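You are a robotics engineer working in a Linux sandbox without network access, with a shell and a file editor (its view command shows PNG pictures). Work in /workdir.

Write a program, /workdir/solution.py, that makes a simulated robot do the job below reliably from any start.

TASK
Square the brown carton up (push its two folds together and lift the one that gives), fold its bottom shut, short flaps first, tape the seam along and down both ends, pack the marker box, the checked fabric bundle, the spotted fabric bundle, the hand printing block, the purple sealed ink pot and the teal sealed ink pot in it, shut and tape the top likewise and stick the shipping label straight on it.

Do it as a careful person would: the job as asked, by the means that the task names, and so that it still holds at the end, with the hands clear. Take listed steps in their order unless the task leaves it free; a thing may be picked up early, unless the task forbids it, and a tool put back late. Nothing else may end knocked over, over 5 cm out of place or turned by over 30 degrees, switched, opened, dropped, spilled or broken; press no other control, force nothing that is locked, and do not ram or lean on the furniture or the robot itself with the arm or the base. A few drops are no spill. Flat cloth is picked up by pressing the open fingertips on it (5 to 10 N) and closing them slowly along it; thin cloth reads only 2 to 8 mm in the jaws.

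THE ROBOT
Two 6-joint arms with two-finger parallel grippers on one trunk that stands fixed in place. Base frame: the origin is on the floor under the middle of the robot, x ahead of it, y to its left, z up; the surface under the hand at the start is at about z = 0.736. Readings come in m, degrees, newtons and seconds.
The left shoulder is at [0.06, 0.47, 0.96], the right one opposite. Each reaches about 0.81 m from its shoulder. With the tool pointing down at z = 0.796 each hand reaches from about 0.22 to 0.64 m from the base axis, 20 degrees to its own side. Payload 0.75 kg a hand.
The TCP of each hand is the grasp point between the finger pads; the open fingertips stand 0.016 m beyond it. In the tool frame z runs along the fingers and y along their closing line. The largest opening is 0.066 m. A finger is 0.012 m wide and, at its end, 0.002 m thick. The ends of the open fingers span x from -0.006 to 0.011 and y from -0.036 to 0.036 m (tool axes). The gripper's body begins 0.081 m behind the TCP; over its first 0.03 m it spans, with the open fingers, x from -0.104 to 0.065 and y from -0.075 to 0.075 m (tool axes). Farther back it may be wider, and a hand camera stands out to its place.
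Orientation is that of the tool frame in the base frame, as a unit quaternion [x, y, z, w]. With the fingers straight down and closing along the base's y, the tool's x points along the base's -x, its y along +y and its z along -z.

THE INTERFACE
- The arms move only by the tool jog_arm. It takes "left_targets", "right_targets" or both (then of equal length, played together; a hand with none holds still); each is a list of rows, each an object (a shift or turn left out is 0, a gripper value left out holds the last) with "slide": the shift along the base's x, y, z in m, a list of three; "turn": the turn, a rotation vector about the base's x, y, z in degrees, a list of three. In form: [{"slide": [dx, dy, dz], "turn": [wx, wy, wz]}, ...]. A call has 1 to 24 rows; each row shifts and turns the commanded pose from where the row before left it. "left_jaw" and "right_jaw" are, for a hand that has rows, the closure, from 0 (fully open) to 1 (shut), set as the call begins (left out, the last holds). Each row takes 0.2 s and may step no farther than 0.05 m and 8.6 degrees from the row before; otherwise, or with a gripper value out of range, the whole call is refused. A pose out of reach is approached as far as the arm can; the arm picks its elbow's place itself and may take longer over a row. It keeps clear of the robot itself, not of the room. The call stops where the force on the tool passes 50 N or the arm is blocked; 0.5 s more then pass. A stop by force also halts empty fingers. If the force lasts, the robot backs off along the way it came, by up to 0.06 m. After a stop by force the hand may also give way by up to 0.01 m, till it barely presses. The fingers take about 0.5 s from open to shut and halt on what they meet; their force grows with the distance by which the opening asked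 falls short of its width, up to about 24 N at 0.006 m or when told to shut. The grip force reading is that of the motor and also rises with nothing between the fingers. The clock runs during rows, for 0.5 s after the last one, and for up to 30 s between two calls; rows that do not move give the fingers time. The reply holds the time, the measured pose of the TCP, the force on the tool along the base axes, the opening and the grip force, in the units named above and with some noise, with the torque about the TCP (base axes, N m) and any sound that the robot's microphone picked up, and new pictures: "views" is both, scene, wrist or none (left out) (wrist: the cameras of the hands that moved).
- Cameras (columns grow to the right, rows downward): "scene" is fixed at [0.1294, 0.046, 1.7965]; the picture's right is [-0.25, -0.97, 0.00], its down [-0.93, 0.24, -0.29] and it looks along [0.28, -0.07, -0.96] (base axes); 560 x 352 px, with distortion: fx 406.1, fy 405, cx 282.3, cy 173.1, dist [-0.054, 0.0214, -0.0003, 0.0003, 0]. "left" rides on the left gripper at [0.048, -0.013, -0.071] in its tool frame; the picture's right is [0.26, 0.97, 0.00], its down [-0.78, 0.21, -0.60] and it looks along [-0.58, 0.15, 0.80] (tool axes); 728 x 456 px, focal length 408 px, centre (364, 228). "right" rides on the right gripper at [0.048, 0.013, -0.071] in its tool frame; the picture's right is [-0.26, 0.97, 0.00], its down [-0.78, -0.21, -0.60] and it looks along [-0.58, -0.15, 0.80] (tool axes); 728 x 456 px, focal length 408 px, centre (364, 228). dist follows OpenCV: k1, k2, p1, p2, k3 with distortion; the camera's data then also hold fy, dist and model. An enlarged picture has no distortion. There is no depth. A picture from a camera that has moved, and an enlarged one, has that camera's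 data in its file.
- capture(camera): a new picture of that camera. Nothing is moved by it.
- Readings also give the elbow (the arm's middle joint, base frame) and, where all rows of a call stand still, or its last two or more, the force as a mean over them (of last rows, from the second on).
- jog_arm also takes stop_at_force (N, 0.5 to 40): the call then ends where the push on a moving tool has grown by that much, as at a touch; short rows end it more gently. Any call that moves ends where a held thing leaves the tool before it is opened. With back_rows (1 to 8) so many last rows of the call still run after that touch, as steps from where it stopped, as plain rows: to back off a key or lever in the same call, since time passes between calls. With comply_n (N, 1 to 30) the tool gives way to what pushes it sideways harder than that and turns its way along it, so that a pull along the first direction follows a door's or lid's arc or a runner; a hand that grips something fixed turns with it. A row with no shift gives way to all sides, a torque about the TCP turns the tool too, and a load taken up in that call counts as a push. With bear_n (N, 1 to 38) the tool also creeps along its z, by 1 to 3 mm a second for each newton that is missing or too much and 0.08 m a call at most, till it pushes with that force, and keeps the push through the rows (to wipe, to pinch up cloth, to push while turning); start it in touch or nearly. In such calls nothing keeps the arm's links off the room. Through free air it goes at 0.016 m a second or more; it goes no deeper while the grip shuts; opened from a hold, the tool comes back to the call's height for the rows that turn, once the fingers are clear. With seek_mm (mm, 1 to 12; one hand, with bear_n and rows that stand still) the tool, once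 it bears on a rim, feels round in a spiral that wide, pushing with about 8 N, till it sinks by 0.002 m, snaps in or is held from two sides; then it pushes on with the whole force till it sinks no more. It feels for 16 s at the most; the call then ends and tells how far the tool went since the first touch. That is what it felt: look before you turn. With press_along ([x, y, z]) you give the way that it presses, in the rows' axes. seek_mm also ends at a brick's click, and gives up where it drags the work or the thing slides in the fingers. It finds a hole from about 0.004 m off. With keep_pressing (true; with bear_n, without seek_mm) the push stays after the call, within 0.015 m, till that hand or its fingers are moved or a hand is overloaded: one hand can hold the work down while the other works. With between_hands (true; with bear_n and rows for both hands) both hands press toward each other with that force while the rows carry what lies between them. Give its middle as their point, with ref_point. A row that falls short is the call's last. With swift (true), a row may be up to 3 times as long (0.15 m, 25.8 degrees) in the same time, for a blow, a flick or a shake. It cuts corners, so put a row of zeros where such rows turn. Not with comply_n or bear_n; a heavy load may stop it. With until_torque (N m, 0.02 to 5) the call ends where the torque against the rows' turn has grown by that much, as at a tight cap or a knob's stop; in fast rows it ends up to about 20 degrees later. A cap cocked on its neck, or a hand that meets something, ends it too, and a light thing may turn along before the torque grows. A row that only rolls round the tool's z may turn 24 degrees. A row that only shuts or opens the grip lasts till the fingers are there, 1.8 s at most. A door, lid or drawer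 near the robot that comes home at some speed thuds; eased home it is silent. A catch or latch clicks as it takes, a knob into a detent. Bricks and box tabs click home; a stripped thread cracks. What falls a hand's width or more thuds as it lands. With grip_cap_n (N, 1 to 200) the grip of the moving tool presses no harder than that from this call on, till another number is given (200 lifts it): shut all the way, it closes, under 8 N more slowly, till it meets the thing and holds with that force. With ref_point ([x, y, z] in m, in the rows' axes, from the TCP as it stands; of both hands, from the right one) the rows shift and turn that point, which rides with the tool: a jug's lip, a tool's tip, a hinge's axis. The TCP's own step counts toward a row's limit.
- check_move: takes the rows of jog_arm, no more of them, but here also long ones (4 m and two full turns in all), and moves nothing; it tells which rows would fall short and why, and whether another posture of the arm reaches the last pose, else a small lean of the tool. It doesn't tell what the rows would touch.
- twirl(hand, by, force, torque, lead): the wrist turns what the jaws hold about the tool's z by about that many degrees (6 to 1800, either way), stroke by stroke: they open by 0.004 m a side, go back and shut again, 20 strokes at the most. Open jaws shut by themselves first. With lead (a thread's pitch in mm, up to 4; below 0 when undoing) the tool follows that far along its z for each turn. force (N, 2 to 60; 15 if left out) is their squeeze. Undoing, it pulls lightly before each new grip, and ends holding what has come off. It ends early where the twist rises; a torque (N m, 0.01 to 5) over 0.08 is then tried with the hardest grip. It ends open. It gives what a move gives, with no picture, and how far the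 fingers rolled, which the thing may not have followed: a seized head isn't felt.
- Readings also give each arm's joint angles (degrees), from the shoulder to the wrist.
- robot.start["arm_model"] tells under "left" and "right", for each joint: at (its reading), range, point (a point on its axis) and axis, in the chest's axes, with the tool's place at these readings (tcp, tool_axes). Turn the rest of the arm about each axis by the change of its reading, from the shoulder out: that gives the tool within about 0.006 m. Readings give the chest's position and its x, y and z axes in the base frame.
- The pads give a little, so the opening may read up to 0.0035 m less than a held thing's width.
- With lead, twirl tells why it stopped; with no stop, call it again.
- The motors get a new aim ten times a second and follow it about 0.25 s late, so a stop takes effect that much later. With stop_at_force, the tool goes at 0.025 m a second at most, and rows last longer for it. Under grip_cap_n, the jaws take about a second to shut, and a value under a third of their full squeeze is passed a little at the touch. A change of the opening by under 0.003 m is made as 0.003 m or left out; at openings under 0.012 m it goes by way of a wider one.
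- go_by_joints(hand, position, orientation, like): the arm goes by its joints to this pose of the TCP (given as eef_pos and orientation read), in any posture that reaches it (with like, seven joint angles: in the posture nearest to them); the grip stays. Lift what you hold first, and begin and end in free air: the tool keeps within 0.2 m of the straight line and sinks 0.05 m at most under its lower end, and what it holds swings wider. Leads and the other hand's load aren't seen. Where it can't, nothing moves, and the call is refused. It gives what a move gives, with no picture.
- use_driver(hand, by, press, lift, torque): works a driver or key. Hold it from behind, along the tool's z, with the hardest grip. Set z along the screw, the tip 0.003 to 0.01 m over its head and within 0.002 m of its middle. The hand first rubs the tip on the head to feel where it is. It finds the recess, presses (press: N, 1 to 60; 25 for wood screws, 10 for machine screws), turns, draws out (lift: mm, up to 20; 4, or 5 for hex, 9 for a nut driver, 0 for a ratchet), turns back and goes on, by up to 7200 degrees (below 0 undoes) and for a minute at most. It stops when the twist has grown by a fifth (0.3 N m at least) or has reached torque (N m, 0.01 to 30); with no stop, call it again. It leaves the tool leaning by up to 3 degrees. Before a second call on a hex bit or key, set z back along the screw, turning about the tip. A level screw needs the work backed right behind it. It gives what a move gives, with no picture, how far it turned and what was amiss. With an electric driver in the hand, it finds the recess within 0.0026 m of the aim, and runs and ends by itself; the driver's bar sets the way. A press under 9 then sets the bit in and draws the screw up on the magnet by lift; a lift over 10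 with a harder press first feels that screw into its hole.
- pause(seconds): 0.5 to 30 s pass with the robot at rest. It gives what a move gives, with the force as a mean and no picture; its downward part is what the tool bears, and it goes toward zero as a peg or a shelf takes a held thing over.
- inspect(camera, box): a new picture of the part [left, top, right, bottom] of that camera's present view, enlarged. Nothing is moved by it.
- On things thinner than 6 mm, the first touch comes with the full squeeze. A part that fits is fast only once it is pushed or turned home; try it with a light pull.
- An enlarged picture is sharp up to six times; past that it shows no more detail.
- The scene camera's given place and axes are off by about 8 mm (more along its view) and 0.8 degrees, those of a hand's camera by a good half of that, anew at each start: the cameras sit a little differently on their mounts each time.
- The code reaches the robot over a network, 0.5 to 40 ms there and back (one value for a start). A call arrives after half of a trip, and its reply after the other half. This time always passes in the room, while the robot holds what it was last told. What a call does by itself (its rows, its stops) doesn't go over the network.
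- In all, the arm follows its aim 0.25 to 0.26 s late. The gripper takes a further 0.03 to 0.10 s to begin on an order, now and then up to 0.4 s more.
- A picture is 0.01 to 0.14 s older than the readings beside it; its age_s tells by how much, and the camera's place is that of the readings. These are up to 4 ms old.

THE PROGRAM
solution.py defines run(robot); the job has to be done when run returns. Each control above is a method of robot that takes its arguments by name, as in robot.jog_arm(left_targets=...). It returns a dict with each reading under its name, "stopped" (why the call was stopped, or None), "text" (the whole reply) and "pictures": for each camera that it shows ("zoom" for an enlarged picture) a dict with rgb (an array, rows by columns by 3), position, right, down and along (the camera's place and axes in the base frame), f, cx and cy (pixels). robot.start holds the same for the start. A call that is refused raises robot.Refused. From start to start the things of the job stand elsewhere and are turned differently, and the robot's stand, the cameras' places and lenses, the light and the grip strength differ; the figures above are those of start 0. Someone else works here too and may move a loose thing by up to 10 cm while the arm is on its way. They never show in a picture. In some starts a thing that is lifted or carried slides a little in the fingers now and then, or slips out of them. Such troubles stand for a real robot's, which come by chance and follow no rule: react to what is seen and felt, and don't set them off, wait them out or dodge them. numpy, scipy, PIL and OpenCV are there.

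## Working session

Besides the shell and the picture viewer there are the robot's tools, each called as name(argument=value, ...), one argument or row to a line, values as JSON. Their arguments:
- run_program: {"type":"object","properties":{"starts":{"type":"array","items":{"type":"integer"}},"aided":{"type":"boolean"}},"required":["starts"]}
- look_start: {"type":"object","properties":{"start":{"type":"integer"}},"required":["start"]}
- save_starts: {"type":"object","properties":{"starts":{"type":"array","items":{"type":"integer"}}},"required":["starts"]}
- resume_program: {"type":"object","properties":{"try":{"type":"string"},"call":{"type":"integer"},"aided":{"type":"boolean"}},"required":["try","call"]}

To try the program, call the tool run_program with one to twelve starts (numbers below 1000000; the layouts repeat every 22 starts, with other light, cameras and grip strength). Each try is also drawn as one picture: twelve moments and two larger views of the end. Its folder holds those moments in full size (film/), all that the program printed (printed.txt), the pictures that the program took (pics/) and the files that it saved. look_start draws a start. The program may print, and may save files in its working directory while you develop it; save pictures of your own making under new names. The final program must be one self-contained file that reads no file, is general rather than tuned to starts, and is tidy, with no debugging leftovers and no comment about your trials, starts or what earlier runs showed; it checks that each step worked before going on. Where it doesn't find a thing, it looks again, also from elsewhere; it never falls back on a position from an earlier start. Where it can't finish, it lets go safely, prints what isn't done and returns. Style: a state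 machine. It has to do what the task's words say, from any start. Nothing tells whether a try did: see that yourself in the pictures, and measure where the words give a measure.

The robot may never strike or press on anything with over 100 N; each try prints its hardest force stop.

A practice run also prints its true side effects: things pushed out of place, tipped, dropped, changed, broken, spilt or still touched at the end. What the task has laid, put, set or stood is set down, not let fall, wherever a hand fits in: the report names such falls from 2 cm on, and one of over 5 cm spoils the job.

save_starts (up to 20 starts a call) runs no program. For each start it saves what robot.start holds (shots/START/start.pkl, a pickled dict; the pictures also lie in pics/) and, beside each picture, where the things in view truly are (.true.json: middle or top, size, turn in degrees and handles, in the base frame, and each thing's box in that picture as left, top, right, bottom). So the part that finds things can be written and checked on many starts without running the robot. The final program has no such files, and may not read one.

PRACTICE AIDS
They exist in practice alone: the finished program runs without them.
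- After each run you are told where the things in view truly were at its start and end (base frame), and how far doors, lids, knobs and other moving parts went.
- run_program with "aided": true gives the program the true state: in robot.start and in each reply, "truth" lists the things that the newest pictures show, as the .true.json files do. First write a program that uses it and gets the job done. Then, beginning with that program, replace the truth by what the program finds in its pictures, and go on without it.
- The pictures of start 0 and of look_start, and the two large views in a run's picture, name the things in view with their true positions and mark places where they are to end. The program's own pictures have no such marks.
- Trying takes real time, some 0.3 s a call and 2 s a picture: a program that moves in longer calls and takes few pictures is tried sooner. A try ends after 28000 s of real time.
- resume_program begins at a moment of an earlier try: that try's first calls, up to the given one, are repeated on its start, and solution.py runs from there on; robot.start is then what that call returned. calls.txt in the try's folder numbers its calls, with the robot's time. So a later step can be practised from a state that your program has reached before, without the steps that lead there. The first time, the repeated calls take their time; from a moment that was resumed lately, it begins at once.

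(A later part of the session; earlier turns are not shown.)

```bash
cd /workdir; cat src/45_things.py src/50_carton.py
```

```text
def goods():
    return [
        Thing("marker box", ("blue",), [brick((-0.055, -0.0225, 0), (0.055, 0.0225, 0.02))], 0.07, 180),
        Thing("checked fabric bundle", ("pink",), [brick((-0.049, -0.02, 0.005), (0.049, 0.02, 0.028))], 0.08, 180),
        Thing("spotted fabric bundle", ("green",), [brick((-0.049, -0.02, 0.005), (0.049, 0.02, 0.028))], 0.08, 180),
        Thing("hand printing block", ("card",), [brick((-0.024, -0.024, 0.003), (0.024, 0.024, 0.02)), drum(0, 0, 0.011, 0.02, 0.043)], 0.05, 90),
        Thing("purple ink pot", ("purple",), [drum(0, 0, 0.022, 0.03, 0.041)], 0.045, 15),
        Thing("teal ink pot", ("teal",), [drum(0, 0, 0.022, 0.03, 0.041)], 0.045, 15)]


def tape_gun():
    return Thing("tape gun", ("red", "tape"), [drum(-0.1045, 0.059, 0.054, -0.024, 0.024),
                                               brick((-0.294, 0.023, -0.012), (-0.165, 0.045, 0.012))], 0.11, 360, (-0.1045, 0.059))


def shipping_label():
    return Thing("shipping label", ("white",), [brick((-0.057, -0.038, 0), (0.057, 0.038, 0))], 0.09, 180)


# The gun's frame has its origin in the roller, x from the handle toward the roller and z along the roller's axle.
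ROLLER, GUN_HEIGHT, HANDLE, LABEL_HEIGHT = 0.012, 0.029, 0.022, 0.075
GUN_GRIP = tip_at(vec(-0.169, 0.034, -0.024), pitched(X, 43))
GUN_TAPE = [drum(-0.1045, 0.059, 0.054, -0.024, 0.024),
            np.vstack([drum(0, 0, ROLLER, -0.024, 0.024), drum(-0.06, 0.07, 0.001, -0.024, 0.024)])]


def gun_held(droop=1.5, along=0.0, across=0.0):
    """The gun's pose in the tool frame, once it has turned and slid between the fingers."""
    return GUN_GRIP.inverse().then(placed(along, 0, across, 0).swung(vec(-0.224, 0, 0.012), Y, droop))


def gun_taping(y, z, lean):
    """The gun's pose in the frame of the carton's lid, with its roller on the seam's plane."""
    forward, aside = -UP * cos(lean) - Y * sin(lean), -Y * cos(lean) + UP * sin(lean)
    return Pose(vec(0, y, z), np.column_stack([forward, aside, np.cross(forward, aside)]))


# -------------------------------------------------------------- the carton
# Its frame has the origin in the middle of the end that it stands on, x toward the back wall, y along the seam
# toward the left wall and z up the walls. `corner` is the angle between its walls: 2 when flat, 90 when square.

HALF_LONG, HALF_WIDE, WALL, FLAP, BOARD = 0.12, 0.085, 0.101, 0.0855, 0.0035
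TUBE = WALL + 2 * FLAP
STRADDLE, LEVERED = 55, 46
CARD = ("card", "tape")
LEFT, RIGHT, BACK, FRONT = range(4)


def lying(x, y, table, yaw, corner):
    """The frame of a carton that lies on its front wall, its middle over (x, y) and its bottom toward the robot."""
    away = heading(yaw)
    return Pose(vec(x, y, table + BOARD + HALF_WIDE * sin(corner)) + away * TUBE / 2,
                np.column_stack([UP, np.cross(UP, away), -away]))


class Flap:
    """One of the four upper flaps; its fold is 0 when it stands in line with its wall and 90 when it is shut."""

    def __init__(self, hinge, inward, up, half_length):
        self.hinge, self.inward, self.up, self.half_length = hinge, inward, up, half_length
        self.axis = np.cross(up, inward)

    def outward(self, fold):
        return self.up * sin(fold) - self.inward * cos(fold)

    def point(self, fold, radius, along):
        """A point of its outer face."""
        return (self.hinge + self.axis * along + radius * (self.up * cos(fold) + self.inward * sin(fold))
                + BOARD * self.outward(fold))

    def sheet(self, fold, length):
        outer = [self.point(fold, radius, along) for radius in (0, length) for along in (-self.half_length, self.half_length)]
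        return np.vstack([outer, outer - BOARD * self.outward(fold)])

    def torque(self, fold):
        """About what it takes to crease it (N m)."""
        return np.interp(fold, [0, 5, 22, 55, 75, 90], [0, 1.8, 3.2, 3.9, 3.9, 3.2]) * self.half_length


class Carton(namedtuple("Carton", "pose corner upright")):
    """The carton as it was last seen; it is upright once it stands on its shut bottom."""

    @property
    def rim(self):
        return WALL + (BOARD if self.upright else FLAP)

    @property
    def lid(self):
        """The frame in the middle of the shut flaps' upper face."""
        return self.pose.moved((self.rim + 0.0015) * UP)

    @property
    def middle(self):
        return self.pose.at(0, 0, (self.rim + FLAP) / 2)

    def sheared(self, corner):
        """The carton as it would stand at another corner angle while its back wall is held."""
        shift = HALF_WIDE * (heading(self.corner - 90) - heading(corner - 90))
        return Carton(self.pose.moved(self.pose.R @ shift), corner, self.upright)

    @property
    def flaps(self):
        across = heading(self.corner - 90)
        ends = [(sign * HALF_LONG * Y - BOARD * UP, -sign * heading(self.corner), HALF_WIDE) for sign in (1, -1)]
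        sides = [(sign * HALF_WIDE * across, -sign * X, HALF_LONG) for sign in (1, -1)]
        return [Flap(self.pose.at(*(hinge + self.rim * UP)), self.pose.R @ inward, self.pose.R[:, 2], half_length)
                for hinge, inward, half_length in ends + sides]

    def pinch(self, side):
        """The right hand's pose on the upright back (1) or front (-1) flap."""
        return self.lid.then(tip_at(vec(side * (HALF_WIDE + BOARD / 2), -0.04, FLAP - 0.035), pitched(Y, 36)))

    def pieces(self, folds=(0, 0, 0, 0)):
        pieces = [flap.sheet(fold, FLAP) for flap, fold in zip(self.flaps, folds)]
        walls = [flap.sheet(0, -self.pose.local(flap.hinge)[2]) for flap in self.flaps]
        return pieces + ([np.vstack(walls)] if self.upright else walls)


def flat_carton(x, y, yaw, table):
    return [np.vstack(Carton(lying(x, y, table, yaw, 2), 2, False).pieces())]


def straddle(crease, yaw, corner, gap=0.0):
    """Tool poses (left, right) in which the open jaws straddle the two folds of a carton that rests on a crease."""
    left = heading(yaw + 90)
    front = atan2(HALF_WIDE * sin(corner), HALF_LONG + HALF_WIDE * cos(corner)) * np.interp(corner, [2, 20], [0, 1])
    front += np.interp(corner, [70, 120], [0, 8])
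    end = corner - front
    spread = np.interp(corner, [2, 45, 90], [12, 14, 25])
    poses = []
    for side, length, lower, upper in ((1, 2 * HALF_LONG, front, end), (-1, 2 * HALF_WIDE, end, front)):
        out, tilt = side * left, upper + spread
        fold = crease + length * (out * cos(lower) + UP * sin(lower))
        tip = fold + out * gap - UP * np.interp(corner, [2, 20], [0.0015 if side > 0 else 0.003, 0])
        axes = frame(-out * sin(tilt) - UP * cos(tilt), left * cos(tilt) - side * UP * sin(tilt))
        poses.append(tip_at(tip, axes, side * WIDE / 2))
    return poses


def back_pinch(bend):
    """The right hand's pose on the back flap of the open tube, in the carton's frame, with that flap bent in."""
    axes = frame(vec(0, sin(30), -cos(30)), X)
    return tip_at(vec(HALF_WIDE + BOARD / 2, -0.04, TUBE - 0.04), axes).swung(vec(HALF_WIDE, 0, WALL + FLAP), Y, -bend)


def standing_track(q, start, end, corner):
    """The right arm's joint track that turns the pinched tube from one frame to another, just clear of the table."""
    corners = np.vstack(Carton(placed(0, 0, 0, 0), 90, False).sheared(corner).pieces())
    middle, final, track = corners.mean(0), posture(-1, end.moved(0.012 * UP).then(back_pinch(-7))), []
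    for done in np.linspace(0, 1, 37)[1:]:
        even = q + (final - q) * done
        held = back_pinch(np.interp(done, [0, 0.3, 1], [-18, -4, -7])).inverse()
        wanted = start.at(*middle) * (1 - done) + end.at(*middle) * done
        wanted[2] = end.p[2] + np.interp(done, [0, 0.2, 0.5, 1], [0, 0, 0.018, 0.012])

        def miss(arm_joints):
            tube = tool_pose(-1, np.r_[arm_joints, even[3:]]).then(held)
            return np.r_[tube.at(*middle)[:2], tube.points(corners)[:, 2].min()] - wanted

        track.append(np.r_[optimize.least_squares(miss, even[:3]).x, even[3:]])
    return track


def touching(point, outward, axes, aside=0.0):
    """The tool pose in which the edge of a fingertip rests on a face at a point."""
    return tip_at(point + outward * (np.abs(outward @ axes) @ vec(0.006, 0.0012, 0)), axes, aside)


class Stroke(namedtuple("Stroke", "arm flap radius along axes aside", defaults=[0.0])):
    """How a fingertip folds a flap: where it touches the flap, and how the hand is held."""

    def point(self, fold):
        return self.flap.point(fold, self.radius, self.along)

    def pose(self, fold, gap=0.0):
        outward = self.flap.outward(fold)
        return touching(self.point(fold) + gap * outward, outward, self.axes, self.aside)

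    def force(self, fold):
        return self.flap.torque(fold) / self.radius
```

```bash
cd /workdir; sed -n 1,280p src/60_job.py
```

```text
# ----------------------------------------------------------------- the job

def raised(side, q, height):
    """The posture with the wrist that much higher and its joints unchanged."""
    return np.r_[posture(side, tool_pose(side, q).moved(height * UP))[:3], q[3:]]


class Job:
    """A state machine: each state is a method that does one step, checks it and returns the next state."""

    def __init__(self, robot):
        self.rig = Rig(robot)
        self.left, self.right = self.rig.arms
        self.goods, self.gun, self.label = goods(), tape_gun(), shipping_label()
        self.table = TABLE
        self.edge = self.carton = self.crease_site = self.first_site = self.sites = None
        self.gun_in_hand = self.gun_rest = None
        self.crease_strength = 1.25
        self.tries = Counter()

    def run(self):
        state = self.get_ready
        while state:
            state = self.step(state)

    def step(self, state):
        try:
            return state()
        except Trouble as trouble:
            print(f"{state.__name__}: {trouble}")
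            return None

    # ---- looking

    def park(self, *arms):
        for arm in arms:
            arm.relax()
        self.rig.swing({arm: PARKED for arm in arms})

    def views_of_table(self, arm, near):
        """One view after another: from above, then from a free hand in other postures."""
        if near:
            yield self.rig.overlook(near.p, 0.2)
        for y in (0.35, 0, 0.6, -0.35):
            yield self.rig.overlook(vec(0.48, y * arm.side, self.table), 0.26)
        for q in SURVEY[[13, 4, 12, 6]]:
            self.rig.swing({arm: q})
            view = self.rig.look(arm)
            self.park(arm)
            yield view

    def find(self, thing, arm, height=0.0):
        for view in self.views_of_table(arm, thing.pose):
            pose = thing.search(view, arm.table + height)
            if pose:
                middle = pose.at(*(thing.low + thing.high) / 2)
                close = self.rig.overlook(middle, 0.07 + norm(thing.high - thing.low) / 2)
                thing.pose = thing.refine([view, close], pose)
                return
        raise Trouble(f"the {thing.name} is not to be seen")

    def confirm(self, thing, arm):
        """Make sure, from a hand about to take a thing, that it still lies where it was seen."""
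        view = self.rig.look(arm)
        pose = thing.refine([view], thing.pose)
        if share(view, thing.colours, outline(view, thing.at(pose))) < 0.2 or norm(pose.p - thing.pose.p) > 0.012:
            raise Trouble(f"the {thing.name} has been moved")

    def check_carton(self, view, pieces):
        region = outline(view, pieces)
        bare = cv2.erode(np.uint8(view.painted("table")), np.ones((7, 7), np.uint8))
        if share(view, CARD, region) < 0.3 or bare[region > 0].mean() > 0.03:
            raise Trouble("the carton is not as it should be")

    def see_flat_carton(self):
        view = self.rig.overlook(vec(0.45, 0, self.table), 0.4)
        spots = blobs(view, ("card",), self.table, 0.35)
        if not len(spots):
            raise Trouble("the carton is not to be seen")
        x, y, yaw = fit([view], ("card",), lambda *place: flat_carton(*place, self.table), (*spots[0, :2], 0), (0.03, 0.03, 12))
        self.carton = Carton(lying(x, y, self.table, yaw, 2), 2, False)
        self.check_carton(view, self.carton.pieces())
        return view

    def see_lying_carton(self, middle, yaw, corner):
        def carton(x, y, yaw, corner):
            return Carton(lying(x, y, self.table, yaw, max(corner, 2)), max(corner, 2), False)

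        view = self.rig.overlook(middle, 0.28)
        self.carton = carton(*fit([view], CARD, lambda *numbers: carton(*numbers).pieces(),
                                  (*middle[:2], yaw, corner), (0.02, 0.02, 6, 8)))
        self.check_carton(view, self.carton.pieces())

    def see_carton(self, folds=(0, 0, 0, 0), sheared=False):
        """Find the standing carton near where it was."""
        def carton(x, y, yaw, corner=90):
            return Carton(placed(x, y, self.table, yaw), corner, self.carton.upright)

        view, count = self.rig.overlook(self.carton.middle, 0.23), 3 + sheared
        if sheared:
            self.carton = max(map(self.carton.sheared, range(15, 100, 5)),
                              key=lambda option: np.vdot(view.evidence(CARD), outline(view, option.pieces(folds))))
        guess, steps = (*self.carton.pose.p[:2], self.carton.pose.yaw, self.carton.corner), (0.012, 0.012, 5, 6)
        self.carton = carton(*fit([view], CARD, lambda *numbers: carton(*numbers).pieces(folds), guess[:count], steps[:count]))
        self.check_carton(view, self.carton.pieces(folds))
        return view

    # ---- getting ready

    def get_ready(self):
        rig = self.rig
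        for arm in rig.arms:
            rig.go_by_joints(arm, PARKED)
        hand_views = calibrate(rig)
        view = self.see_flat_carton()
        guess = (*self.carton.middle[:2], bearing(-self.carton.pose.R[:, 2]), TABLE)
        self.table = fit([view] + hand_views[6:12] + hand_views[20:26], ("card",), flat_carton, guess, (0.004, 0.004, 1, 0.006))[3] + 0.002
        self.left.table = self.right.table = self.table
        self.edge = table_edge(view, self.table)
        return self.take_stock

    def take_stock(self):
        """Find all things, and choose where the carton is to stand."""
        for thing in self.goods:
            self.find(thing, self.left)
        self.find(self.gun, self.right, GUN_HEIGHT)
        self.find(self.label, self.right, LABEL_HEIGHT)
        edge = self.edge.at(0, -self.edge.p[1] - 0.08, 0)[0]
        ahead = np.clip(edge + 0.12, 0.41, 0.45) - shoulder(-1)[0]
        self.sites = []
        for reach in (0.548, 0.575):
            aside = min(math.sqrt(reach ** 2 - ahead ** 2), 0.43)
            self.sites.append(placed(*(shoulder(-1)[:2] + (ahead, aside)), self.table, atan2(aside, ahead)))

        def room(y):
            crease = vec(0.45, y, self.table + BOARD)
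            folds = crease + np.array(list(itertools.product(np.linspace(-0.14, 0.14, 15), (-2 * HALF_WIDE, 2 * HALF_LONG), [0])))
            return min(self.room(folds), self.room_at_folds(crease, 0), 0.03) - 0.01 * abs(y + 0.05)

        self.crease_site = vec(0.45, max(np.arange(-0.15, 0.03, 0.005), key=room), BOARD)
        self.first_site = placed(np.clip(edge + 0.1, 0.385, 0.42), min(self.crease_site[1], -0.045), self.table, -4)
        return self.line_up

    def room(self, points, but=None):
        """How far some points keep from the loose things on the table."""
        return clearance(points, [piece for thing in (*self.goods, self.gun) if thing is not but for piece in thing.at(thing.pose)])

    def room_at_folds(self, crease, yaw):
        return self.room(np.vstack([pose.points(hand_points(WIDE)) for pose in straddle(crease, yaw, 2, 0.008)]))

    # ---- opening the carton

    def feel_table(self, poses):
        """Lower the outer fingertips onto the table and note its height for each hand."""
        for depth in np.arange(0.003, 0.02, 0.0025):
            self.rig.move({arm: pose.moved(-depth * UP) for arm, pose in poses.items()}, speed=0.02)
            for arm in poses:
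                arm.table = arm.pose.at(*arm.push_point)[2]
            poses = {arm: pose for arm, pose in poses.items() if arm.lag()[2] > -0.004}
            if not poses:
                break
        felt = [arm.table for arm in self.rig.arms]
        if poses or np.abs(np.subtract(felt, self.table)).max() > 0.0075:
            self.left.table = self.right.table = self.table
            raise Trouble("the fingers did not come down on the table")
        self.table = np.mean(felt)

    def at_folds(self, crease, yaw, corner=2, gap=0.0):
        return {arm: pose.moved(arm.table * UP) for arm, pose in zip(self.rig.arms, straddle(crease, yaw, corner, gap))}

    def squeeze(self, stations, force, seat=0, speed=0.06):
        """Push the folds together, and toward the crease that the carton rests on, while the hands go through
        stations (crease, yaw, corner); gives their distance."""
        arms, poses = self.rig.arms, [self.at_folds(*station) for station in stations]
        crease, yaw = stations[-1][:2]
        for arm in arms:
            down_the_wall = unit(crease + arm.table * UP - poses[-1][arm].at(*arm.push_point))
            arm.push = seat * down_the_wall - arm.side * force * heading(yaw + 90)
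        self.rig.move({arm: [pose[arm] for pose in poses] for arm in arms}, speed=speed)
        return norm(np.subtract(*(arm.pose.at(*arm.push_point) for arm in arms)))

    def line_up(self):
        """Take the flat carton between the hands, where they have room, and slide it straight before the robot."""
        rig, arms, site = self.rig, self.rig.arms, self.crease_site
        self.see_flat_carton()
        yaw = bearing(-self.carton.pose.R[:, 2])
        crease = level(self.carton.middle) - (HALF_LONG - HALF_WIDE) * heading(yaw + 90) + BOARD * UP

        def room(along):
            places = (crease + along * heading(yaw), yaw), (site + along * X, 0)
            return min(0.012, *(self.room_at_folds(p + self.table * UP, turn) for p, turn in places)) - 0.02 * abs(along)

        along = max(np.arange(-0.1, 0.041, 0.01), key=room)
        crease, end = crease + along * heading(yaw), site + along * X
        for arm in arms:
            arm.push_point = TIP + arm.side * WIDE / 2 * Y
        over = self.at_folds(crease + 0.1 * UP, yaw, gap=0.008)
        rig.swing({arm: posture(arm.side, pose) for arm, pose in over.items()}, jaws=dict.fromkeys(arms, WIDE))
        rig.settle(*arms, within=0.002)
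        rig.move(self.at_folds(crease + 0.01 * UP, yaw, gap=0.008), speed=0.06)
        rig.settle(*arms)
        self.feel_table({arm: pose.moved((arm.table - pose.at(*arm.push_point)[2]) * UP) for arm, pose in over.items()})
        rig.move(self.at_folds(crease + 0.001 * UP, yaw, gap=0.008), speed=0.02)
        rig.move(self.at_folds(crease, yaw), speed=0.02)
        self.squeeze([(crease, yaw)], 4)
        span = self.squeeze([(crease + (end - crease) * done, yaw * (1 - done)) for done in np.linspace(0.2, 1, 5)], 4, speed=0.03)
        if abs(span - 2 * (HALF_LONG + HALF_WIDE)) > 0.009:
            raise Trouble("the carton is not between the hands")
        for arm in arms:
            arm.relax()
        for place in (end, site):
            rig.move(self.at_folds(place, 0, gap=0.005), speed=0.04)
        return self.square_up

    def square_up(self):
        """Push the two folds together, lift them until the carton is past square, and lay it down again."""
        rig, arms = self.rig, self.rig.arms

        def squeeze(corners, force, seat=0):
            return self.squeeze([(self.crease_site, 0, corner) for corner in corners], force, seat)

        rig.settle(*arms)
        flat = [squeeze([2], force) for force in (0, 6, 13, 19)][-1]
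        for corner, force in ((5, 19), (7, 19), (10, 19), (14, 16), (18, 13)):
            squeeze([corner], force)
        if flat - squeeze([22], 10) < 0.003:
            squeeze([14, 7, 2], 5)
            raise Trouble("the folds do not give")
        squeeze([30, 38], 5, 5)
        squeeze([50, 62, 75], 2, 8)
        squeeze(range(78, 124, 9), 2, 8)
        if all(arm.lag() @ unit(arm.push) > -0.008 for arm in arms):
            squeeze(range(120, 49, -14), 1, 8)
        for arm in arms:
            arm.relax()
        rig.move({arm: [arm.goal.moved(vec(0, 0.02 * arm.side, 0)), arm.goal.moved(vec(0, 0.06 * arm.side, 0.025))] for arm in arms}, speed=0.05)
        rig.move({arm: arm.goal.moved(0.13 * UP) for arm in arms})
        self.park(*arms)
        self.see_lying_carton(self.crease_site + vec(0, 0.05, self.table + 0.05), 0, 33)
        return self.stand_up

    def stand_up(self):
        """Take the tube by its upper bottom flap and stand it on its top."""
        rig, right = self.rig, self.right
        tube = self.carton.sheared(90).pose
        pinch = tube.then(back_pinch(-28))
        pinch = pinch.moved((tube.p[2] + HALF_WIDE + BOARD / 2 - pinch.p[2]) * UP)
        before = pinch.moved(-0.055 * pinch.R[:, 2])
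        rig.swing({right: posture(-1, before.moved(0.1 * UP), -1)}, jaws={right: 0.056})
        rig.move({right: before})
        rig.move({right: pinch}, speed=0.08)
        rig.grip({right: SHUT})
        self.check_pinch(right)
        rig.move({right: tube.then(back_pinch(-18))}, speed=0.05)
        site = placed(*self.first_site.p[:2], right.table, self.first_site.yaw)
        rig.cross(right, standing_track(right.goal_q, tube, site, min(self.carton.corner + 16, 90)))
        rig.settle(right)
        rig.move({right: [site.moved(height * UP).then(back_pinch(0)) for height in (0.008, -0.002)]}, speed=0.03)
        self.check_pinch(right)
        self.carton = Carton(site, 90, False)
        self.see_carton(sheared=True)
        return self.push_square

    @staticmethod
    def check_pinch(arm):
        if not 0.0012 < arm.opening < 0.008:
            raise Trouble(f"the {arm.name} hand does not hold the flap")

    # ---- folding the flaps

    def bend(self, stroke, folds, brace=None):
        """Fold a flap with the force that its crease takes, while the other hand braces the carton against it."""
        arm = stroke.arm
        for fold in folds:
            outward, force = stroke.flap.outward(fold), stroke.force(fold) * self.crease_strength
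            arm.push_point, arm.push = TIP + stroke.aside * Y, -force * outward
            goals, ways = {arm: stroke.pose(fold)}, {arm: -outward}
            if brace:
```

```bash
cd /workdir; sed -n 280,540p src/60_job.py
```

```text
            if brace:
                brace.push_point, brace.push = brace.goal.local(stroke.point(fold)), force * level(outward)
                goals[brace], ways[brace] = brace.goal, level(outward)
            self.rig.move(goals, speed=0.04)
            lack = sum(hand.lag() @ way for hand, way in ways.items()) / sum((hand.give(way) for hand, way in ways.items()), 0.001)
            self.crease_strength = np.clip(self.crease_strength + 0.6 * lack / stroke.force(max(fold, 20)), 0.7, 1.7)
        if brace:
            brace.relax()

    def push_square(self):
        """Push the standing tube square while its front is lifted; put down again, it stays so."""
        rig, left, right = self.rig, self.left, self.right
        square, held = self.carton.sheared(90), right.goal
        flap, back = square.flaps[LEFT], square.flaps[BACK]
        stroke, lever, depth = Stroke(left, flap, 0.03, -0.02, pitched(flap.inward, STRADDLE)), HALF_WIDE + 0.02, 0.007
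        gap = 0.025 + lever * max(cos(self.carton.corner) / sin(self.carton.corner), 0)
        rig.swing({left: posture(1, stroke.pose(0, gap).moved(0.08 * UP), -1)}, jaws={left: SHUT})
        for firmer in range(1, 5):
            rig.move({left: stroke.pose(0, gap), right: held.swung(back.hinge, back.axis, -4).moved(0.003 * UP)}, speed=0.08)
            rig.move({left: stroke.pose(0, -depth)}, speed=0.05)
            rig.move({right: held.swung(back.hinge, back.axis, 1 + firmer).moved(-0.002 * firmer * UP)}, speed=0.03)
            gap = 0.025
            rig.move({left: stroke.pose(0, gap)}, speed=0.08)
            self.see_carton(sheared=True)
            if abs(self.carton.corner - 90) < 2.5:
                return self.fold_left
            depth += lever * sin(np.clip(90 - self.carton.corner, -5, 5))
        raise Trouble("the carton does not stay square")

    def fold_left(self):
        """Shut the left flap with one finger, the jaws astride the back flap, and then pinch that flap."""
        rig, left, right = self.rig, self.left, self.right
        self.carton = self.carton.sheared(90)
        flap = self.carton.flaps[LEFT]
        stroke = Stroke(left, flap, 0.05, HALF_WIDE - 0.022, pitched(flap.inward, STRADDLE), -0.022)
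        rig.move({left: stroke.pose(0, 0.02)}, jaws={left: 0.044}, speed=0.08)
        rig.settle(left)
        self.bend(stroke, (0, 15, 30, 45, 60, 75), right)
        rig.move({left: stroke.pose(79), right: right.goal}, speed=0.04)
        rig.settle(left, within=0.002)
        rig.grip({left: SHUT})
        self.check_pinch(left)
        rig.grip({right: 0.046})
        rig.move({right: [right.goal.moved(self.carton.pose.R @ shift) for shift in (vec(0, -0.035, 0.06), vec(-0.03, -0.1, 0.07))]}, speed=0.08)
        self.park(right)
        self.see_carton((80, 0, 0, 0), sheared=True)
        return self.fold_right

    def fold_right(self):
        """Shut the right flap, and lever the back flap over both short ones so that it holds them down."""
        rig, left, right, axes = self.rig, self.left, self.right, self.carton.pose.R
        stroke = Stroke(right, self.carton.flaps[RIGHT], 0.06, 0.02, axes @ pitched(Y, 64))
        rig.swing({right: posture(-1, stroke.pose(0, 0.02).moved(0.07 * UP))}, jaws={right: SHUT})
        rig.move({right: [stroke.pose(0, 0.02), stroke.pose(0, 0.003)]}, speed=0.08)
        self.bend(stroke, (15, 30, 45, 60, 75, 88), left)
        back = self.carton.flaps[BACK]
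        left.push_point, left.push, pinch = left.goal.local(back.hinge), -6 * UP, left.goal
        for fold, torque in ((20, 0.5), (LEVERED, 0.6)):
            left.twist = torque * back.axis
            rig.move({left: pinch.swung(back.hinge, back.axis, fold)}, speed=0.04)
        self.check_pinch(left)
        right.relax()
        rig.move({right: [right.goal.moved(axes @ shift) for shift in (vec(0, -0.02, 0.025), vec(-0.01, -0.08, 0.04), vec(-0.01, -0.08, 0.11))]}, speed=0.08)
        return self.carry_over

    def carry_over(self):
        """Carry the carton by its long flaps to where the tape gun can get round it."""
        rig, left, right = self.rig, self.left, self.right
        self.see_carton((88, 88, LEVERED, 0))
        site, pinch = self.sites[self.carton.upright], self.carton.pinch(-1)
        rig.move({right: pinch.moved(0.06 * UP)}, jaws={right: 0.036})
        rig.move({right: pinch}, speed=0.06)
        rig.grip({right: SHUT})
        self.check_pinch(right)
        start = self.carton.pose
        site = site.moved((start.p[2] - site.p[2]) * UP)
        way = [start.toward(site, done).moved(0.008 * UP) for done in np.linspace(0, 1, 7)] + [site]
        left.relax()
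        rig.move({arm: [pose.then(start.inverse().then(arm.goal)) for pose in way] for arm in rig.arms}, speed=0.05)
        left.relax(-6 * UP)
        rig.hold(left)
        self.check_pinch(left)
        rig.grip({right: 0.036})
        rig.move({right: [right.goal.moved(0.055 * UP), right.goal.moved(site.R @ vec(-0.04, 0, 0.055))]}, speed=0.08)
        self.carton = self.carton._replace(pose=site)
        self.see_carton((88, 88, LEVERED, 0))
        return self.fold_front

    def fold_front(self):
        rig, left, right = self.rig, self.left, self.right
        stroke = Stroke(right, self.carton.flaps[FRONT], 0.062, -0.04, self.carton.pose.R @ pitched(heading(35), 50))
        rig.move({right: [stroke.pose(0, 0.03).moved(0.03 * UP), stroke.pose(0, 0.02), stroke.pose(0, 0.002)]}, speed=0.1, jaws={right: SHUT})
        self.bend(stroke, range(15, 91, 15), left)
        right.relax(-18 * UP)
        rig.hold(left, right, rows=2)
        return self.fold_back

    def fold_back(self):
        """Let the back flap go, shut it from outside and hold both long flaps down with the left hand."""
        rig, left, right = self.rig, self.left, self.right
        back = self.carton.flaps[BACK]
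        rig.move({left: left.goal.swung(back.hinge, back.axis, 22 - LEVERED)}, speed=0.05)
        rig.grip({left: 0.036})
        rig.move({left: [left.goal.moved(self.carton.pose.R @ vec(-0.012, 0.075, height)) for height in (0.04, 0.07)]}, speed=0.08)
        self.see_carton((90, 90, 21, 90))
        axes = self.carton.pose.R
        stroke = Stroke(left, self.carton.flaps[BACK], 0.066, -0.05, axes @ pitched(-Y, 35), 0.019)
        rig.swing({left: posture(1, stroke.pose(15, 0.01).moved(axes @ vec(0, 0.16, 0.06)))}, speed=0.1)
        rig.move({left: [stroke.pose(15, 0.01).moved(axes @ vec(0, 0.05, 0.05)), stroke.pose(15, 0.01)]}, speed=0.08)
        self.bend(stroke, (45, 60, 75, 90))
        left.push_point = TIP
        left.relax(-15 * UP)
        right.relax()
        rig.hold(left, right, rows=2)
        rig.move({right: right.goal.moved(axes @ vec(-0.03, -0.05, 0.08))})
        self.park(right)
        self.see_carton((90,) * 4)
        return self.take_gun

    # ---- taping

    def take_gun(self):
        rig, right = self.rig, self.right
        self.find(self.gun, right, GUN_HEIGHT)
        grip = self.gun.pose.then(GUN_GRIP)

        def merit(option):
            turn, bend = option
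            postures = [posture(-1, grip.swung(grip.p, UP, turn).moved(height * UP), bend) for height in (0, 0.05)]
            return min(6, *(min(ease(q), 110 - abs(q[3] - 30)) for q in postures)) - 0.3 * abs(turn)

        turn, bend = max(itertools.product(range(-12, 13, 2), (1, -1)), key=merit)
        grip = grip.swung(grip.p, UP, turn)
        over = posture(-1, grip.moved(0.05 * UP), bend)
        rig.swing({right: raised(-1, over, 0.15)}, jaws={right: 0.045})
        rig.swing({right: over})
        rig.settle(right)
        self.confirm(self.gun, right)
        rig.move({right: grip}, speed=0.05)
        rig.grip({right: SHUT})
        self.check_gun()
        self.gun_rest, self.gun_in_hand = over, gun_held()
        rig.move({right: grip.moved(0.05 * UP)}, speed=0.05)
        rig.swing({right: raised(-1, over, 0.2)}, speed=0.12)
        return self.tape_near_end

    def see_gun_in_hand(self):
        """Show the gun to the left hand and to the camera above, and find how it sits in the fingers."""
        rig, right = self.rig, self.right
        rig.swing({right: posture(-1, self.gun_hand(-0.17, 0.025, 0).moved(0.03 * self.carton.pose.R[:, 0]))}, speed=0.1)
        self.check_gun()
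        views = [rig.look(self.left), rig.overlook(right.pose.at(*self.gun_in_hand.p), 0.15)]

        def tape(*slip):
            return [right.pose.then(gun_held(*slip)).points(piece) for piece in GUN_TAPE]

        slip = fit(views, ("tape",), tape, (1.5, 0, 0), (3, 0.004, 0.002), stiffness=30, doubt=0.25)
        print("slip", slip)
        self.gun_in_hand = gun_held(*slip)

    def check_gun(self):
        if abs(self.right.opening - HANDLE) > 0.004:
            raise Trouble("the tape gun is not held by its handle")

    def gun_hand(self, y, z, lean):
        return self.carton.lid.then(gun_taping(y, z, lean)).then(self.gun_in_hand.inverse())

    def move_gun(self, *stations, push=(0, 0, 0), speed=0.05):
        self.right.push_point, self.right.push = self.gun_in_hand.p, self.carton.pose.R @ vec(*push)
        self.rig.move({self.right: [self.gun_hand(*station) for station in stations]}, speed=speed)

    def lay_tape(self, stations, toward):
        """Roll from station to station, pressing harder where no tape is heard to run off."""
        for station in stations:
            for force in (5, 7):
                self.move_gun(station, push=force * toward, speed=0.04)
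                if self.rig.heard("rip"):
                    break
            print(force * self.rig.heard("rip"), end=" ")
        print()

    def tape_near_end(self):
        self.see_gun_in_hand()
        wall = -HALF_LONG - BOARD - ROLLER
        self.move_gun((wall - 0.016, 0, -5), (wall - 0.008, -0.05, -5))
        self.rig.settle(self.right)
        self.lay_tape([(wall, z, -5) for z in (-0.05, -0.03, -0.012)], Y)
        self.move_gun((wall - 0.002, 0.018, -5), (-0.108, 0.018, -5))
        return self.tape_seam

    def tape_seam(self):
        """Tape half of the seam, which then holds the flaps, and the rest with the left hand out of the way."""
        rig, left, lid = self.rig, self.left, self.carton.lid
        self.lay_tape([(y, ROLLER, -7) for y in np.linspace(-0.108, 0.01, 7)], -UP)
        steady = lid.then(touching(vec(0.066, 0.088, 0), UP, pitched(heading(-150), 42)))
        left.relax()
        rig.move({left: left.goal.moved(0.01 * UP)}, speed=0.03)
        rig.move({left: [left.goal.moved(lid.R @ vec(0.01, 0.05, 0.04)), steady.moved(0.015 * UP)]}, jaws={left: SHUT})
        rig.move({left: steady}, speed=0.04)
        left.push = -16 * UP
        rig.hold(left)
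        self.move_gun((0.01, 0.04, -7))
        self.flip_wrist(self.gun_hand(0.01, 0.04, 14))
        self.move_gun((0.02, 0.016, 14))
        self.lay_tape([(y, ROLLER, 14) for y in np.linspace(0.03, 0.11, 5)], -UP)
        return self.tape_far_end

    def flip_wrist(self, goal):
        """Bend the right wrist the other way while the roller stays put; its joints cannot roll the whole seam."""
        right, roller = self.right, self.gun_in_hand.p
        start, end = right.goal_q, posture(-1, goal, -1)
        roll = (start[3] + start[5] + end[3] + end[5]) / 2
        bends = start[3:], (start[3], 8, roll - start[3]), (start[3], -8, roll - start[3]), (end[3], -8, roll - end[3]), end[3:]
        wrists = np.vstack([np.linspace(*bends[:2], 8), np.linspace(*bends[2:4], 20), np.linspace(*bends[3:], 8)])
        track = [np.r_[optimize.least_squares(lambda q: tool_pose(-1, np.r_[q, wrist]).at(*roller) - goal.at(*roller),
                                              start[:3]).x, wrist] for wrist in wrists]
        self.rig.play({right: track[:8]})
        self.rig.go_by_joints(right, track[8])
        self.rig.play({right: track[8:]})
        self.rig.settle(right)

    def tape_far_end(self):
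        wall = HALF_LONG + BOARD + ROLLER
        self.move_gun((0.11, 0.02, 14), (wall + 0.004, 0.02, 25), (wall + 0.004, 0, 52))
        self.rig.settle(self.right)
        self.lay_tape([(wall, z, 55) for z in (-0.011, -0.03, -0.05)], -Y)
        self.move_gun((wall, -0.045, 40), push=-2 * Y)
        print("cut", self.rig.heard("snap"))
        self.move_gun((wall + 0.015, -0.05, 30), (wall + 0.015, 0.03, 25))
        self.move_gun((0.08, 0.1, 14), speed=0.1)
        return self.put_gun_back

    def put_gun_back(self):
        rig, left, right = self.rig, self.left, self.right
        left.relax()
        rig.move({left: [left.goal.moved(0.01 * UP), left.goal.moved(self.carton.pose.R @ vec(0, 0.05, 0.08))]}, speed=0.08)
        over = self.gun_rest
        rig.swing({right: raised(-1, over, 0.2), left: PARKED}, speed=0.12)
        rig.swing({right: over}, speed=0.12)
        rig.settle(right)
        rig.move({right: right.goal.moved(-0.05 * UP)}, speed=0.04)
        rig.grip({right: 0.045})
        rig.move({right: right.goal.moved(0.05 * UP)}, speed=0.08)
        rig.swing({right: raised(-1, over, 0.15)})
        self.park(right)
        self.see_carton((90,) * 4)
        return None


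def run(robot):
    Job(robot).run()
```

```bash
cd /workdir; cat dev/mk.sh dev/jobhooks.py dev/x.py dev/cv.py dev/tr.py dev/last.sh dev/from.sh dev/sheet.sh dev/ed.py dev/fine.py; cat dev/dry.py; ls; ls runs | tail -5
```

```text
#!/bin/bash
# mk.sh 'python config lines' [extra files]
cd /workdir/dev; c="$1"; shift; (cat ../src/*.py jobhooks.py "$@"; echo; echo "$c") > ../solution.py; python3 -m py_compile ../solution.py


import pickle, glob, traceback
np.set_printoptions(precision=4,suppress=True,linewidth=200)
LOG=[]; RESUME=None; STOP=None; SNAPS=(); BASE=[0]
import builtins
def print(*a,**k):
    with open('dev.txt','a') as f: builtins.print(*a,file=f,**k)
def N(): return BASE[0]+len(LOG)
_call=Rig.call
def _logged(self,control,**kw):
    try: r=_call(self,control,**kw)
    except Trouble:
        LOG.append(dict(n=N()+1,name=control,kw=kw,r={},pics={})); raise
    LOG.append(dict(n=N()+1,name=control,kw=kw,goal={a.name:a.goal_q for a in self.arms},q={a.name:a.q for a in self.arms},push={a.name:a.push for a in self.arms},
        r={k:v for k,v in r.items() if k!='pictures'},pics={k:{a:b for a,b in v.items() if a!='rgb'} for k,v in (r.get('pictures') or {}).items()}))
    if r.get('stopped'): print(N(),'STOPPED',r['stopped'][:100])
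    for line in r.get('text','').split('\n'):
        if ('heard' in line and 'rip' not in line and 'snap' not in line) or 'short' in line: print(N(),'NOTE',line[:170])
    return r
Rig.call=_logged
VIEWS={}
_view=Rig.view_of
def _viewed(self,picture,arm=None):
    v=_view(self,picture,arm)
    if picture is not self.scene_picture and v.tint is not None:
        VIEWS[N()]=dict(pic={k:x for k,x in picture.items() if k!='rgb'},png=cv2.imencode('.png',v.rgb)[1],pose=tuple(v.pose),tint=v.tint,cam=arm.name if arm else 'zoom')
    return v
Rig.view_of=_viewed
def truths():
    for e in LOG[::-1]:
        if e['r'].get('truth'): return e['r']['truth']
    return []
def truth(name):
    for e in LOG[::-1]:
        for t in e['r'].get('truth') or []:
            if t['name']==name: return t
def wall():
    w=[x['now'] if 'back' not in x['name'] else 180-x['now'] for x in truths() if x['name'].endswith('wall')]; return w[0] if w else None
def flapstate(): return ' '.join(f"{x['name'].split()[2][0]}{x['name'].split()[3][0]}{x['now']:.0f}" for x in truths() if 'flap' in x['name'] and abs(x['now'])>2.5)
def cstat(job,tag=''):
    t=truth('brown carton'); c=job.carton
    if not t: return
    mine=c.pose.at(*(-HALF_WIDE*heading(c.corner-90)-X*BOARD/2+UP*(c.rim-WALL/2)))
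    print(f"   {N()} {tag} seen {c.pose.p[:2].round(3)} {bearing(c.pose.R[:,1])-90:.0f} th {c.corner:.0f}/{wall() and round(wall())} err {np.round((mine-t['centre'])*1000)} {wrap(bearing(c.pose.R[:,1])-t['yaw'],180):.1f} t{t['tilt']} {flapstate()}")
def show(job,tag,*arms):
    for a in arms or job.rig.arms:
        print(f'   {N()} {tag} {a.name[0]}',a.q.round(),'e',np.round((a.pose.p-a.goal.p)*1000,1),'F',np.round(job.rig.reply[a.name+'_ft_force']),'op',round(a.opening*1000,1))
def snap(job,name,centre=None,radius=0.24):
    v=job.rig.overlook(np.asarray(job.carton.middle if centre is None else centre,float),radius); cv2.imwrite(f's{N():03d}_{name}.png',v.rgb[:,:,::-1]); return v
def wsnap(job,name,arm):
    v=job.rig.look(arm); cv2.imwrite(f's{N():03d}_{name}.png',v.rgb[:,:,::-1]); return v
class _P(pickle.Pickler):
    def persistent_id(s,o):
        if o is ROBOT: return 'ROBOT'
        if isinstance(o,type) and globals().get(o.__name__) is o and o is not Counter: return o.__name__
class _U(pickle.Unpickler):
    def persistent_load(s,n): return globals()[n]
class DevJob(Job):
    def step(self,state):
        name=state.__name__; self.count=getattr(self,'count',Counter()); key=f'{name}{self.count[name] or ""}'
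        with open(f'state_{key}.pkl','wb') as f: _P(f).dump((N(),name,self.__dict__))
        self.count[name]+=1
        print(f'== {N()} {key} t={self.rig.reply["clock"]:.0f} k={self.crease_strength:.2f}')
        if key==STOP: return None
        after=super().step(state)
        if SNAPS=='all' or name in SNAPS or after is None:
            if self.carton: snap(self,key); print('      ',flapstate())
        return after
    def see_carton(self,*a,**k):
        try: return super().see_carton(*a,**k)
        finally: cstat(self)
    def see_lying_carton(self,*a,**k):
        try: return super().see_lying_carton(*a,**k)
        finally: cstat(self)
    def see_flat_carton(self,*a,**k):
        try: return super().see_flat_carton(*a,**k)
        finally: cstat(self)
    def check_carton(self,view,pieces):
        region=outline(view,pieces); print(f'      card {share(view,CARD,region):.2f} table {share(view,("table",),region):.3f}',end=''); super().check_carton(view,pieces)
    def see_gun_in_hand(self):
        super().see_gun_in_hand(); t=truth('red tape gun')
        if t: print('   gun err',np.round((self.right.pose.then(self.gun_in_hand).local(t['centre'])-(-0.1415,0.0505,-0.002))*1000),t['tilt'])
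    def feel_table(self,poses):
        t=self.table; super().feel_table(poses); print(f"   table seen {t:.4f} felt {self.left.table:.4f} {self.right.table:.4f} edge {self.edge.p[0]:.3f} {self.edge.yaw:.0f}")
def run(robot):
    global ROBOT
    ROBOT=robot
    try:
        if RESUME:
            job=DevJob.__new__(DevJob)
            BASE[0],name,d=_U(open(f'/workdir/runs/{RESUME[0]}/state_{RESUME[1]}.pkl','rb')).load(); job.__dict__.update(d)
            if 'patch' in globals(): patch(job)
            state=getattr(job,RESUME[2] if len(RESUME)>2 else name)
            while state: state=job.step(state)
        else: job=DevJob(robot); job.run()
        with open('state_end.pkl','wb') as f: _P(f).dump((N(),'end',job.__dict__))
        print('end',N())
    except Exception: print(traceback.format_exc()[-900:])
    finally: pickle.dump(LOG,open('log.pkl','wb')); pickle.dump(VIEWS,open('views.pkl','wb'))

def xp(self):
    rig, left, right = self.rig, self.left, self.right
    rig.note(ROBOT.start); right.rest(); q0=right.q.copy()
    def go(q):
        try: rig.go_by_joints(right,np.array(q,float)); print(np.round(q),'ok',right.q.round(),round(rig.reply['clock'],1),right.opening); return True
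        except Trouble as e: print(np.round(q),e)
    for q in ([23.6,6.7,93,56,12,32],[25,-1,111,56,12,32],[23.6,6.7,93,73,12,-41],[25,-1,111,73,12,-41],[25,-1,111,73,-14,32],[25,-20,130,56,12,32]):
        if go(q): go(q0)
DevJob.xp=xp
exec(open('/workdir/dev/tr.py').read().replace("__name__=='__main__'","False"))
def hand_parts(op,skip=0.0):
    P={}
    for s in (1,-1):
        pts=[]
        for d in (skip,0.06,0.065,0.09):
            w,t=np.interp(d,[0,0.065],[0.006,0.027]),np.interp(d,[0,0.06],[0.002,0.027])
            pts+=[(0.0025*(1-d/0.09)+x,s*(op/2+y),d) for x in (-w,w) for y in (0,t)]
        P['f+' if s>0 else 'f-']=pts
    P['rail']=brick((-0.018,-0.075,0.09),(0.018,0.075,0.114)); P['cam']=brick((0.03,-0.026,0.086),(0.064,0.026,0.108))
    P['block']=[(x,y,d) for x,d in ((-0.106,0.112),(-0.115,0.133),(-0.075,0.152),(-0.03,0.125),(-0.03,0.15)) for y in (-0.024,0.024)]
    P['wrist']=brick((-0.038,-0.032,0.114),(0.03,0.032,0.24))
    return {k:np.array(v,float)*vec(1,1,-1)+TIP*UP for k,v in P.items()}
_c=np.array([heading(a) for a in range(0,360,3)]); _r=np.random.default_rng(0).normal(size=(500,3))
DIRS=np.vstack([_c,_c[:,[2,0,1]],_c[:,[1,2,0]],_r/np.linalg.norm(_r,axis=1)[:,None]])
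def cgap(A,B,R=np.eye(3)):
    U=DIRS@R.T; return ((A@U.T).min(0)-(B@U.T).max(0)).max()
def carton_parts(c,folds):
    P={}
    for n,f,a in zip('LRBF',c.flaps,folds):
        ax=lambda a:np.column_stack([f.axis,f.outward(a),np.cross(f.axis,f.outward(a))])
        if a is not None: P[n]=(f.sheet(a,FLAP),ax(a))
        P[n+'w']=(f.sheet(0,-c.pose.local(f.hinge)[2]),ax(0))
    return P
def worst(pose,op,parts,skip=0.02,ignore=()):
    H={k:pose.points(v) for k,v in hand_parts(op,skip).items()}; best=(9,'')
    for n,(B,R) in parts.items():
        U=DIRS@R.T; m=(B@U.T).max(0)
        for k,A in H.items():
            if k+n in ignore or k[0]+n in ignore: continue
            g=((A@U.T).min(0)-m).max()
            if g<best[0]: best=(g,k+n)
    return best
def w(*a,**k): g,n=worst(*a,**k); return f'{g*1000:.0f}{n}'
exec(open('/workdir/dev/lib.py').read())
class U(pickle.Unpickler):
    def persistent_load(s,n): return globals().get(n)
def state(run,st,key):
    n,name,d=U(open(f'{rundir(run,st)}/state_{key}.pkl','rb')).load(); j=Job.__new__(Job); j.__dict__.update(d); j.n=n; return j
def trace(run,st,key,count,hands='lr',skip=0,frame=None):
    j=state(run,st,key); S=frame or j.carton.pose; L=[e for e in getlog(run,st) if j.n+skip<e['n']<=j.n+skip+count]
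    for e in L:
        if 'q' not in e or e['name'] in('inspect','capture'): continue
        s=f"{e['n']}"
        for n,side in (('left',1),('right',-1)):
            if n[0] not in hands: continue
            P,G=tool_pose(side,e['q'][n]),tool_pose(side,e['goal'][n]); i=lambda v:' '.join(str(int(round(x))) for x in v)
            s+=f" | {n[0]} tip {i(S.local(P.at(*TIP))*1000)} e {i((P.at(*TIP)-G.at(*TIP))@S.R*1000)} rot {i(turn_of(P.R@G.R.T)@S.R)} push {i(e['push'][n]@S.R)} F {i(-np.array(e['r'][n+'_ft_force'])@S.R)} op {e['r'][n+'_opening']*1000:.1f}"
        print(s,e['r'].get('heard') or '')
if __name__=='__main__' and len(sys.argv)>1:
    a=sys.argv; trace(int(a[1]),int(a[2]),a[3],int(a[4]),*(a[5:6] or ['lr']),*map(int,a[6:7]))
#!/bin/bash
cd /workdir; n=$(ls runs | sort | tail -1 | cut -d_ -f1); for d in runs/${n}_*; do echo "--- $d"; grep -v '^ *$' $d/dev.txt | sed 's/  */ /g' | tail -${1:-1000}; done
#!/bin/bash
# from.sh key : dev.txt of the last run from that state on
cd /workdir; n=$(ls runs | sort | tail -1 | cut -d_ -f1); for d in runs/${n}_*; do echo "--- $d"; if grep -q "^== [0-9]* $1 " $d/dev.txt; then sed -n "/^== [0-9]* $1 /,\$p" $d/dev.txt; else tail -5 $d/dev.txt; fi | grep -v '^ *$' | sed 's/  */ /g' | cut -c1-220; done
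#!/bin/bash
# sheet.sh cols height [run] [glob]
cd /workdir; d=${3:-$(ls -dt runs/* | head -1)}; rm -f tmp/m.png; python3 montage.py tmp/m.png ${1:-3} ${2:-330} $d/${4:-s*}.png 2>/dev/null
def sub(p,a,b,count=1):
    p='/workdir/'+p if '/' in p else [f for f in __import__('glob').glob('/workdir/src/*.py') if p in f][0]
    s=open(p).read(); assert a in s,('missing',a[:70]); assert count!=1 or s.count(a)==1,('many',a[:70]); open(p,'w').write(s.replace(a,b))
def span(p,a,b,new):
    p='/workdir/'+p if '/' in p else [f for f in __import__('glob').glob('/workdir/src/*.py') if p in f][0]
    s=open(p).read(); i=s.index(a); j=s.index(b,i) if b else len(s); open(p,'w').write(s[:i]+new+s[j:])

FINE_ROWS=4
_drive=Rig.drive
def _fine(self,arms,control,**kw):
    Rig.MAX_ROWS=FINE_ROWS
    try: _drive(self,arms,control,**kw)
    finally:
        keep=self.reply
        v=self.overlook(FINE_AT,0.28); cv2.imwrite(f'f{N():03d}.png',v.rgb[:,:,::-1]); self.reply=keep
        t=truth('brown carton')
        print(f"     {N()} th {wall() and round(wall())} c {np.round(t['centre'],3)} yaw {t['yaw']} tilt {t['tilt']} z {t['foot_top_z']} {flapstate()}",*[np.round(keep[a.name+'_ft_force']) for a in arms])
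Rig.drive=_fine
FINE_AT=vec(0.44,-0.05,0.85)
exec(open('/workdir/dev/lib.py').read());exec(open('/workdir/dev/lay.py').read())
class DryRig(Rig):
    def __init__(s):
        s.left,s.right=s.arms=Arm('left',1),Arm('right',-1); s.trace=[]; s.reply={}; s.time=0
        for a in s.arms: a.read_q=PARKED.copy(); a.reading=a.pose; a.rest(); a.opening=WIDE
    def play(s,tracks,jaws=None,**o):
        for a,op in (jaws or {}).items(): a.opening=op
        n=len(next(iter(tracks.values()))); s.time+=0.2*n+0.5
        for i in range(n):
            for a,t in tracks.items():
                jump=np.abs(t[i]-a.goal_q).max(); a.goal_q=a.read_q=np.array(t[i]); s.trace.append((a.side,a.goal_q,jump,s.left.goal_q,s.right.goal_q,a.opening))
    def go_by_joints(s,a,q): a.goal_q=a.read_q=np.array(q); s.time+=2
    def heard(s,x): return True
    def look(s,a): pass
    def overlook(s,*a): pass
class Dry(Job):
    def __init__(s,n,edge=0.27,gun=None):
        global Rig
        keep=Rig; Rig=lambda r:DryRig(); Job.__init__(s,None); Rig=keep
        l=s.l=layout(n); c=l['brown carton']; s.table=s.left.table=s.right.table=c['foot_top_z'][0]; yaw=c['yaw']+90
        m=np.array(c['centre'])-heading(yaw+90)*HALF_WIDE; s.carton=Carton(lying(*m[:2],s.table,yaw,2),2,False); G=pickle.load(open("/workdir/tmp/guns.pkl","rb"))[n]; s.edge=placed(*G["edge"]); s.gunp=gun or placed(*(G["gun"] or (0.68,-0.32,0.76,6)))
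    def find(s,thing,arm,height=0.0):
        if thing.pose: return
        if thing is s.gun: thing.pose=s.gunp or placed(0.604,-0.381,s.table+height,4); return
        t=s.l.get(thing.name) or sorted(s.l['pots'].values(),key=lambda x:x['centre'][0])[-('teal' in thing.name)]
        thing.pose=placed(*t['centre'][:2],s.table+height,wrap(t['yaw']+90*('marker' not in thing.name),thing.period))
    def confirm(s,*a): pass
    def see_lying_carton(s,middle,yaw,corner): s.carton=Carton(lying(*middle[:2],s.table,yaw,corner),corner,False)
    def see_carton(s,*a,**k): pass
    def see_flat_carton(s): pass
    def squeeze(s,st,*a,**k):
        Job.squeeze(s,st,*a); c=(st[-1]+(2,))[2]; return math.sqrt(0.24**2+0.17**2+2*0.24*0.17*cos(c))
    def feel_table(s,p): pass
    def check_pinch(s,a): pass
    def check_gun(s): pass
    def report(s,name):
        o=f'{name:14s} t={s.rig.time:.0f}'
        for side in (1,-1):
            T=[t for t in s.rig.trace if t[0]==side]
            if T:
                Q=np.array([t[1] for t in T]); W=np.array([linkage(side,q)[2][3] for q in Q]); m=min((Q-JOINT_RANGE[:,0]).min(),(JOINT_RANGE[:,1]-Q).min()); low=W[W[:,0]<0.2]
                o+=f" | {'LR'[side<0]} q2 {Q[:,2].min():.0f} q4 {Q[np.abs(Q[:,4]).argmin(),4]:.0f} rng {m:.0f} jump {max(t[2] for t in T):.0f}"+(f" wrist {low[low[:,2].argmin()].round(2)}" if len(low) and low[:,2].min()<0.98 else '')
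        s.rig.trace=[]; return o
def dry(n,show=None,**k):
    j=Dry(n,**k); state=j.take_stock
    while state:
        name=state.__name__
        try: state=state()
        except Trouble as e: print(n,name,'TROUBLE',e); state=None
        r=j.report(name)
        if show is None or name in show: print(n,r)
    return j
__pycache__
cal
dev
montage.py
pics
runs
shots
solution.py
src
src_old
start0
tmp
078_start17
078_start3
079_start1
080_start1
081_start1
```

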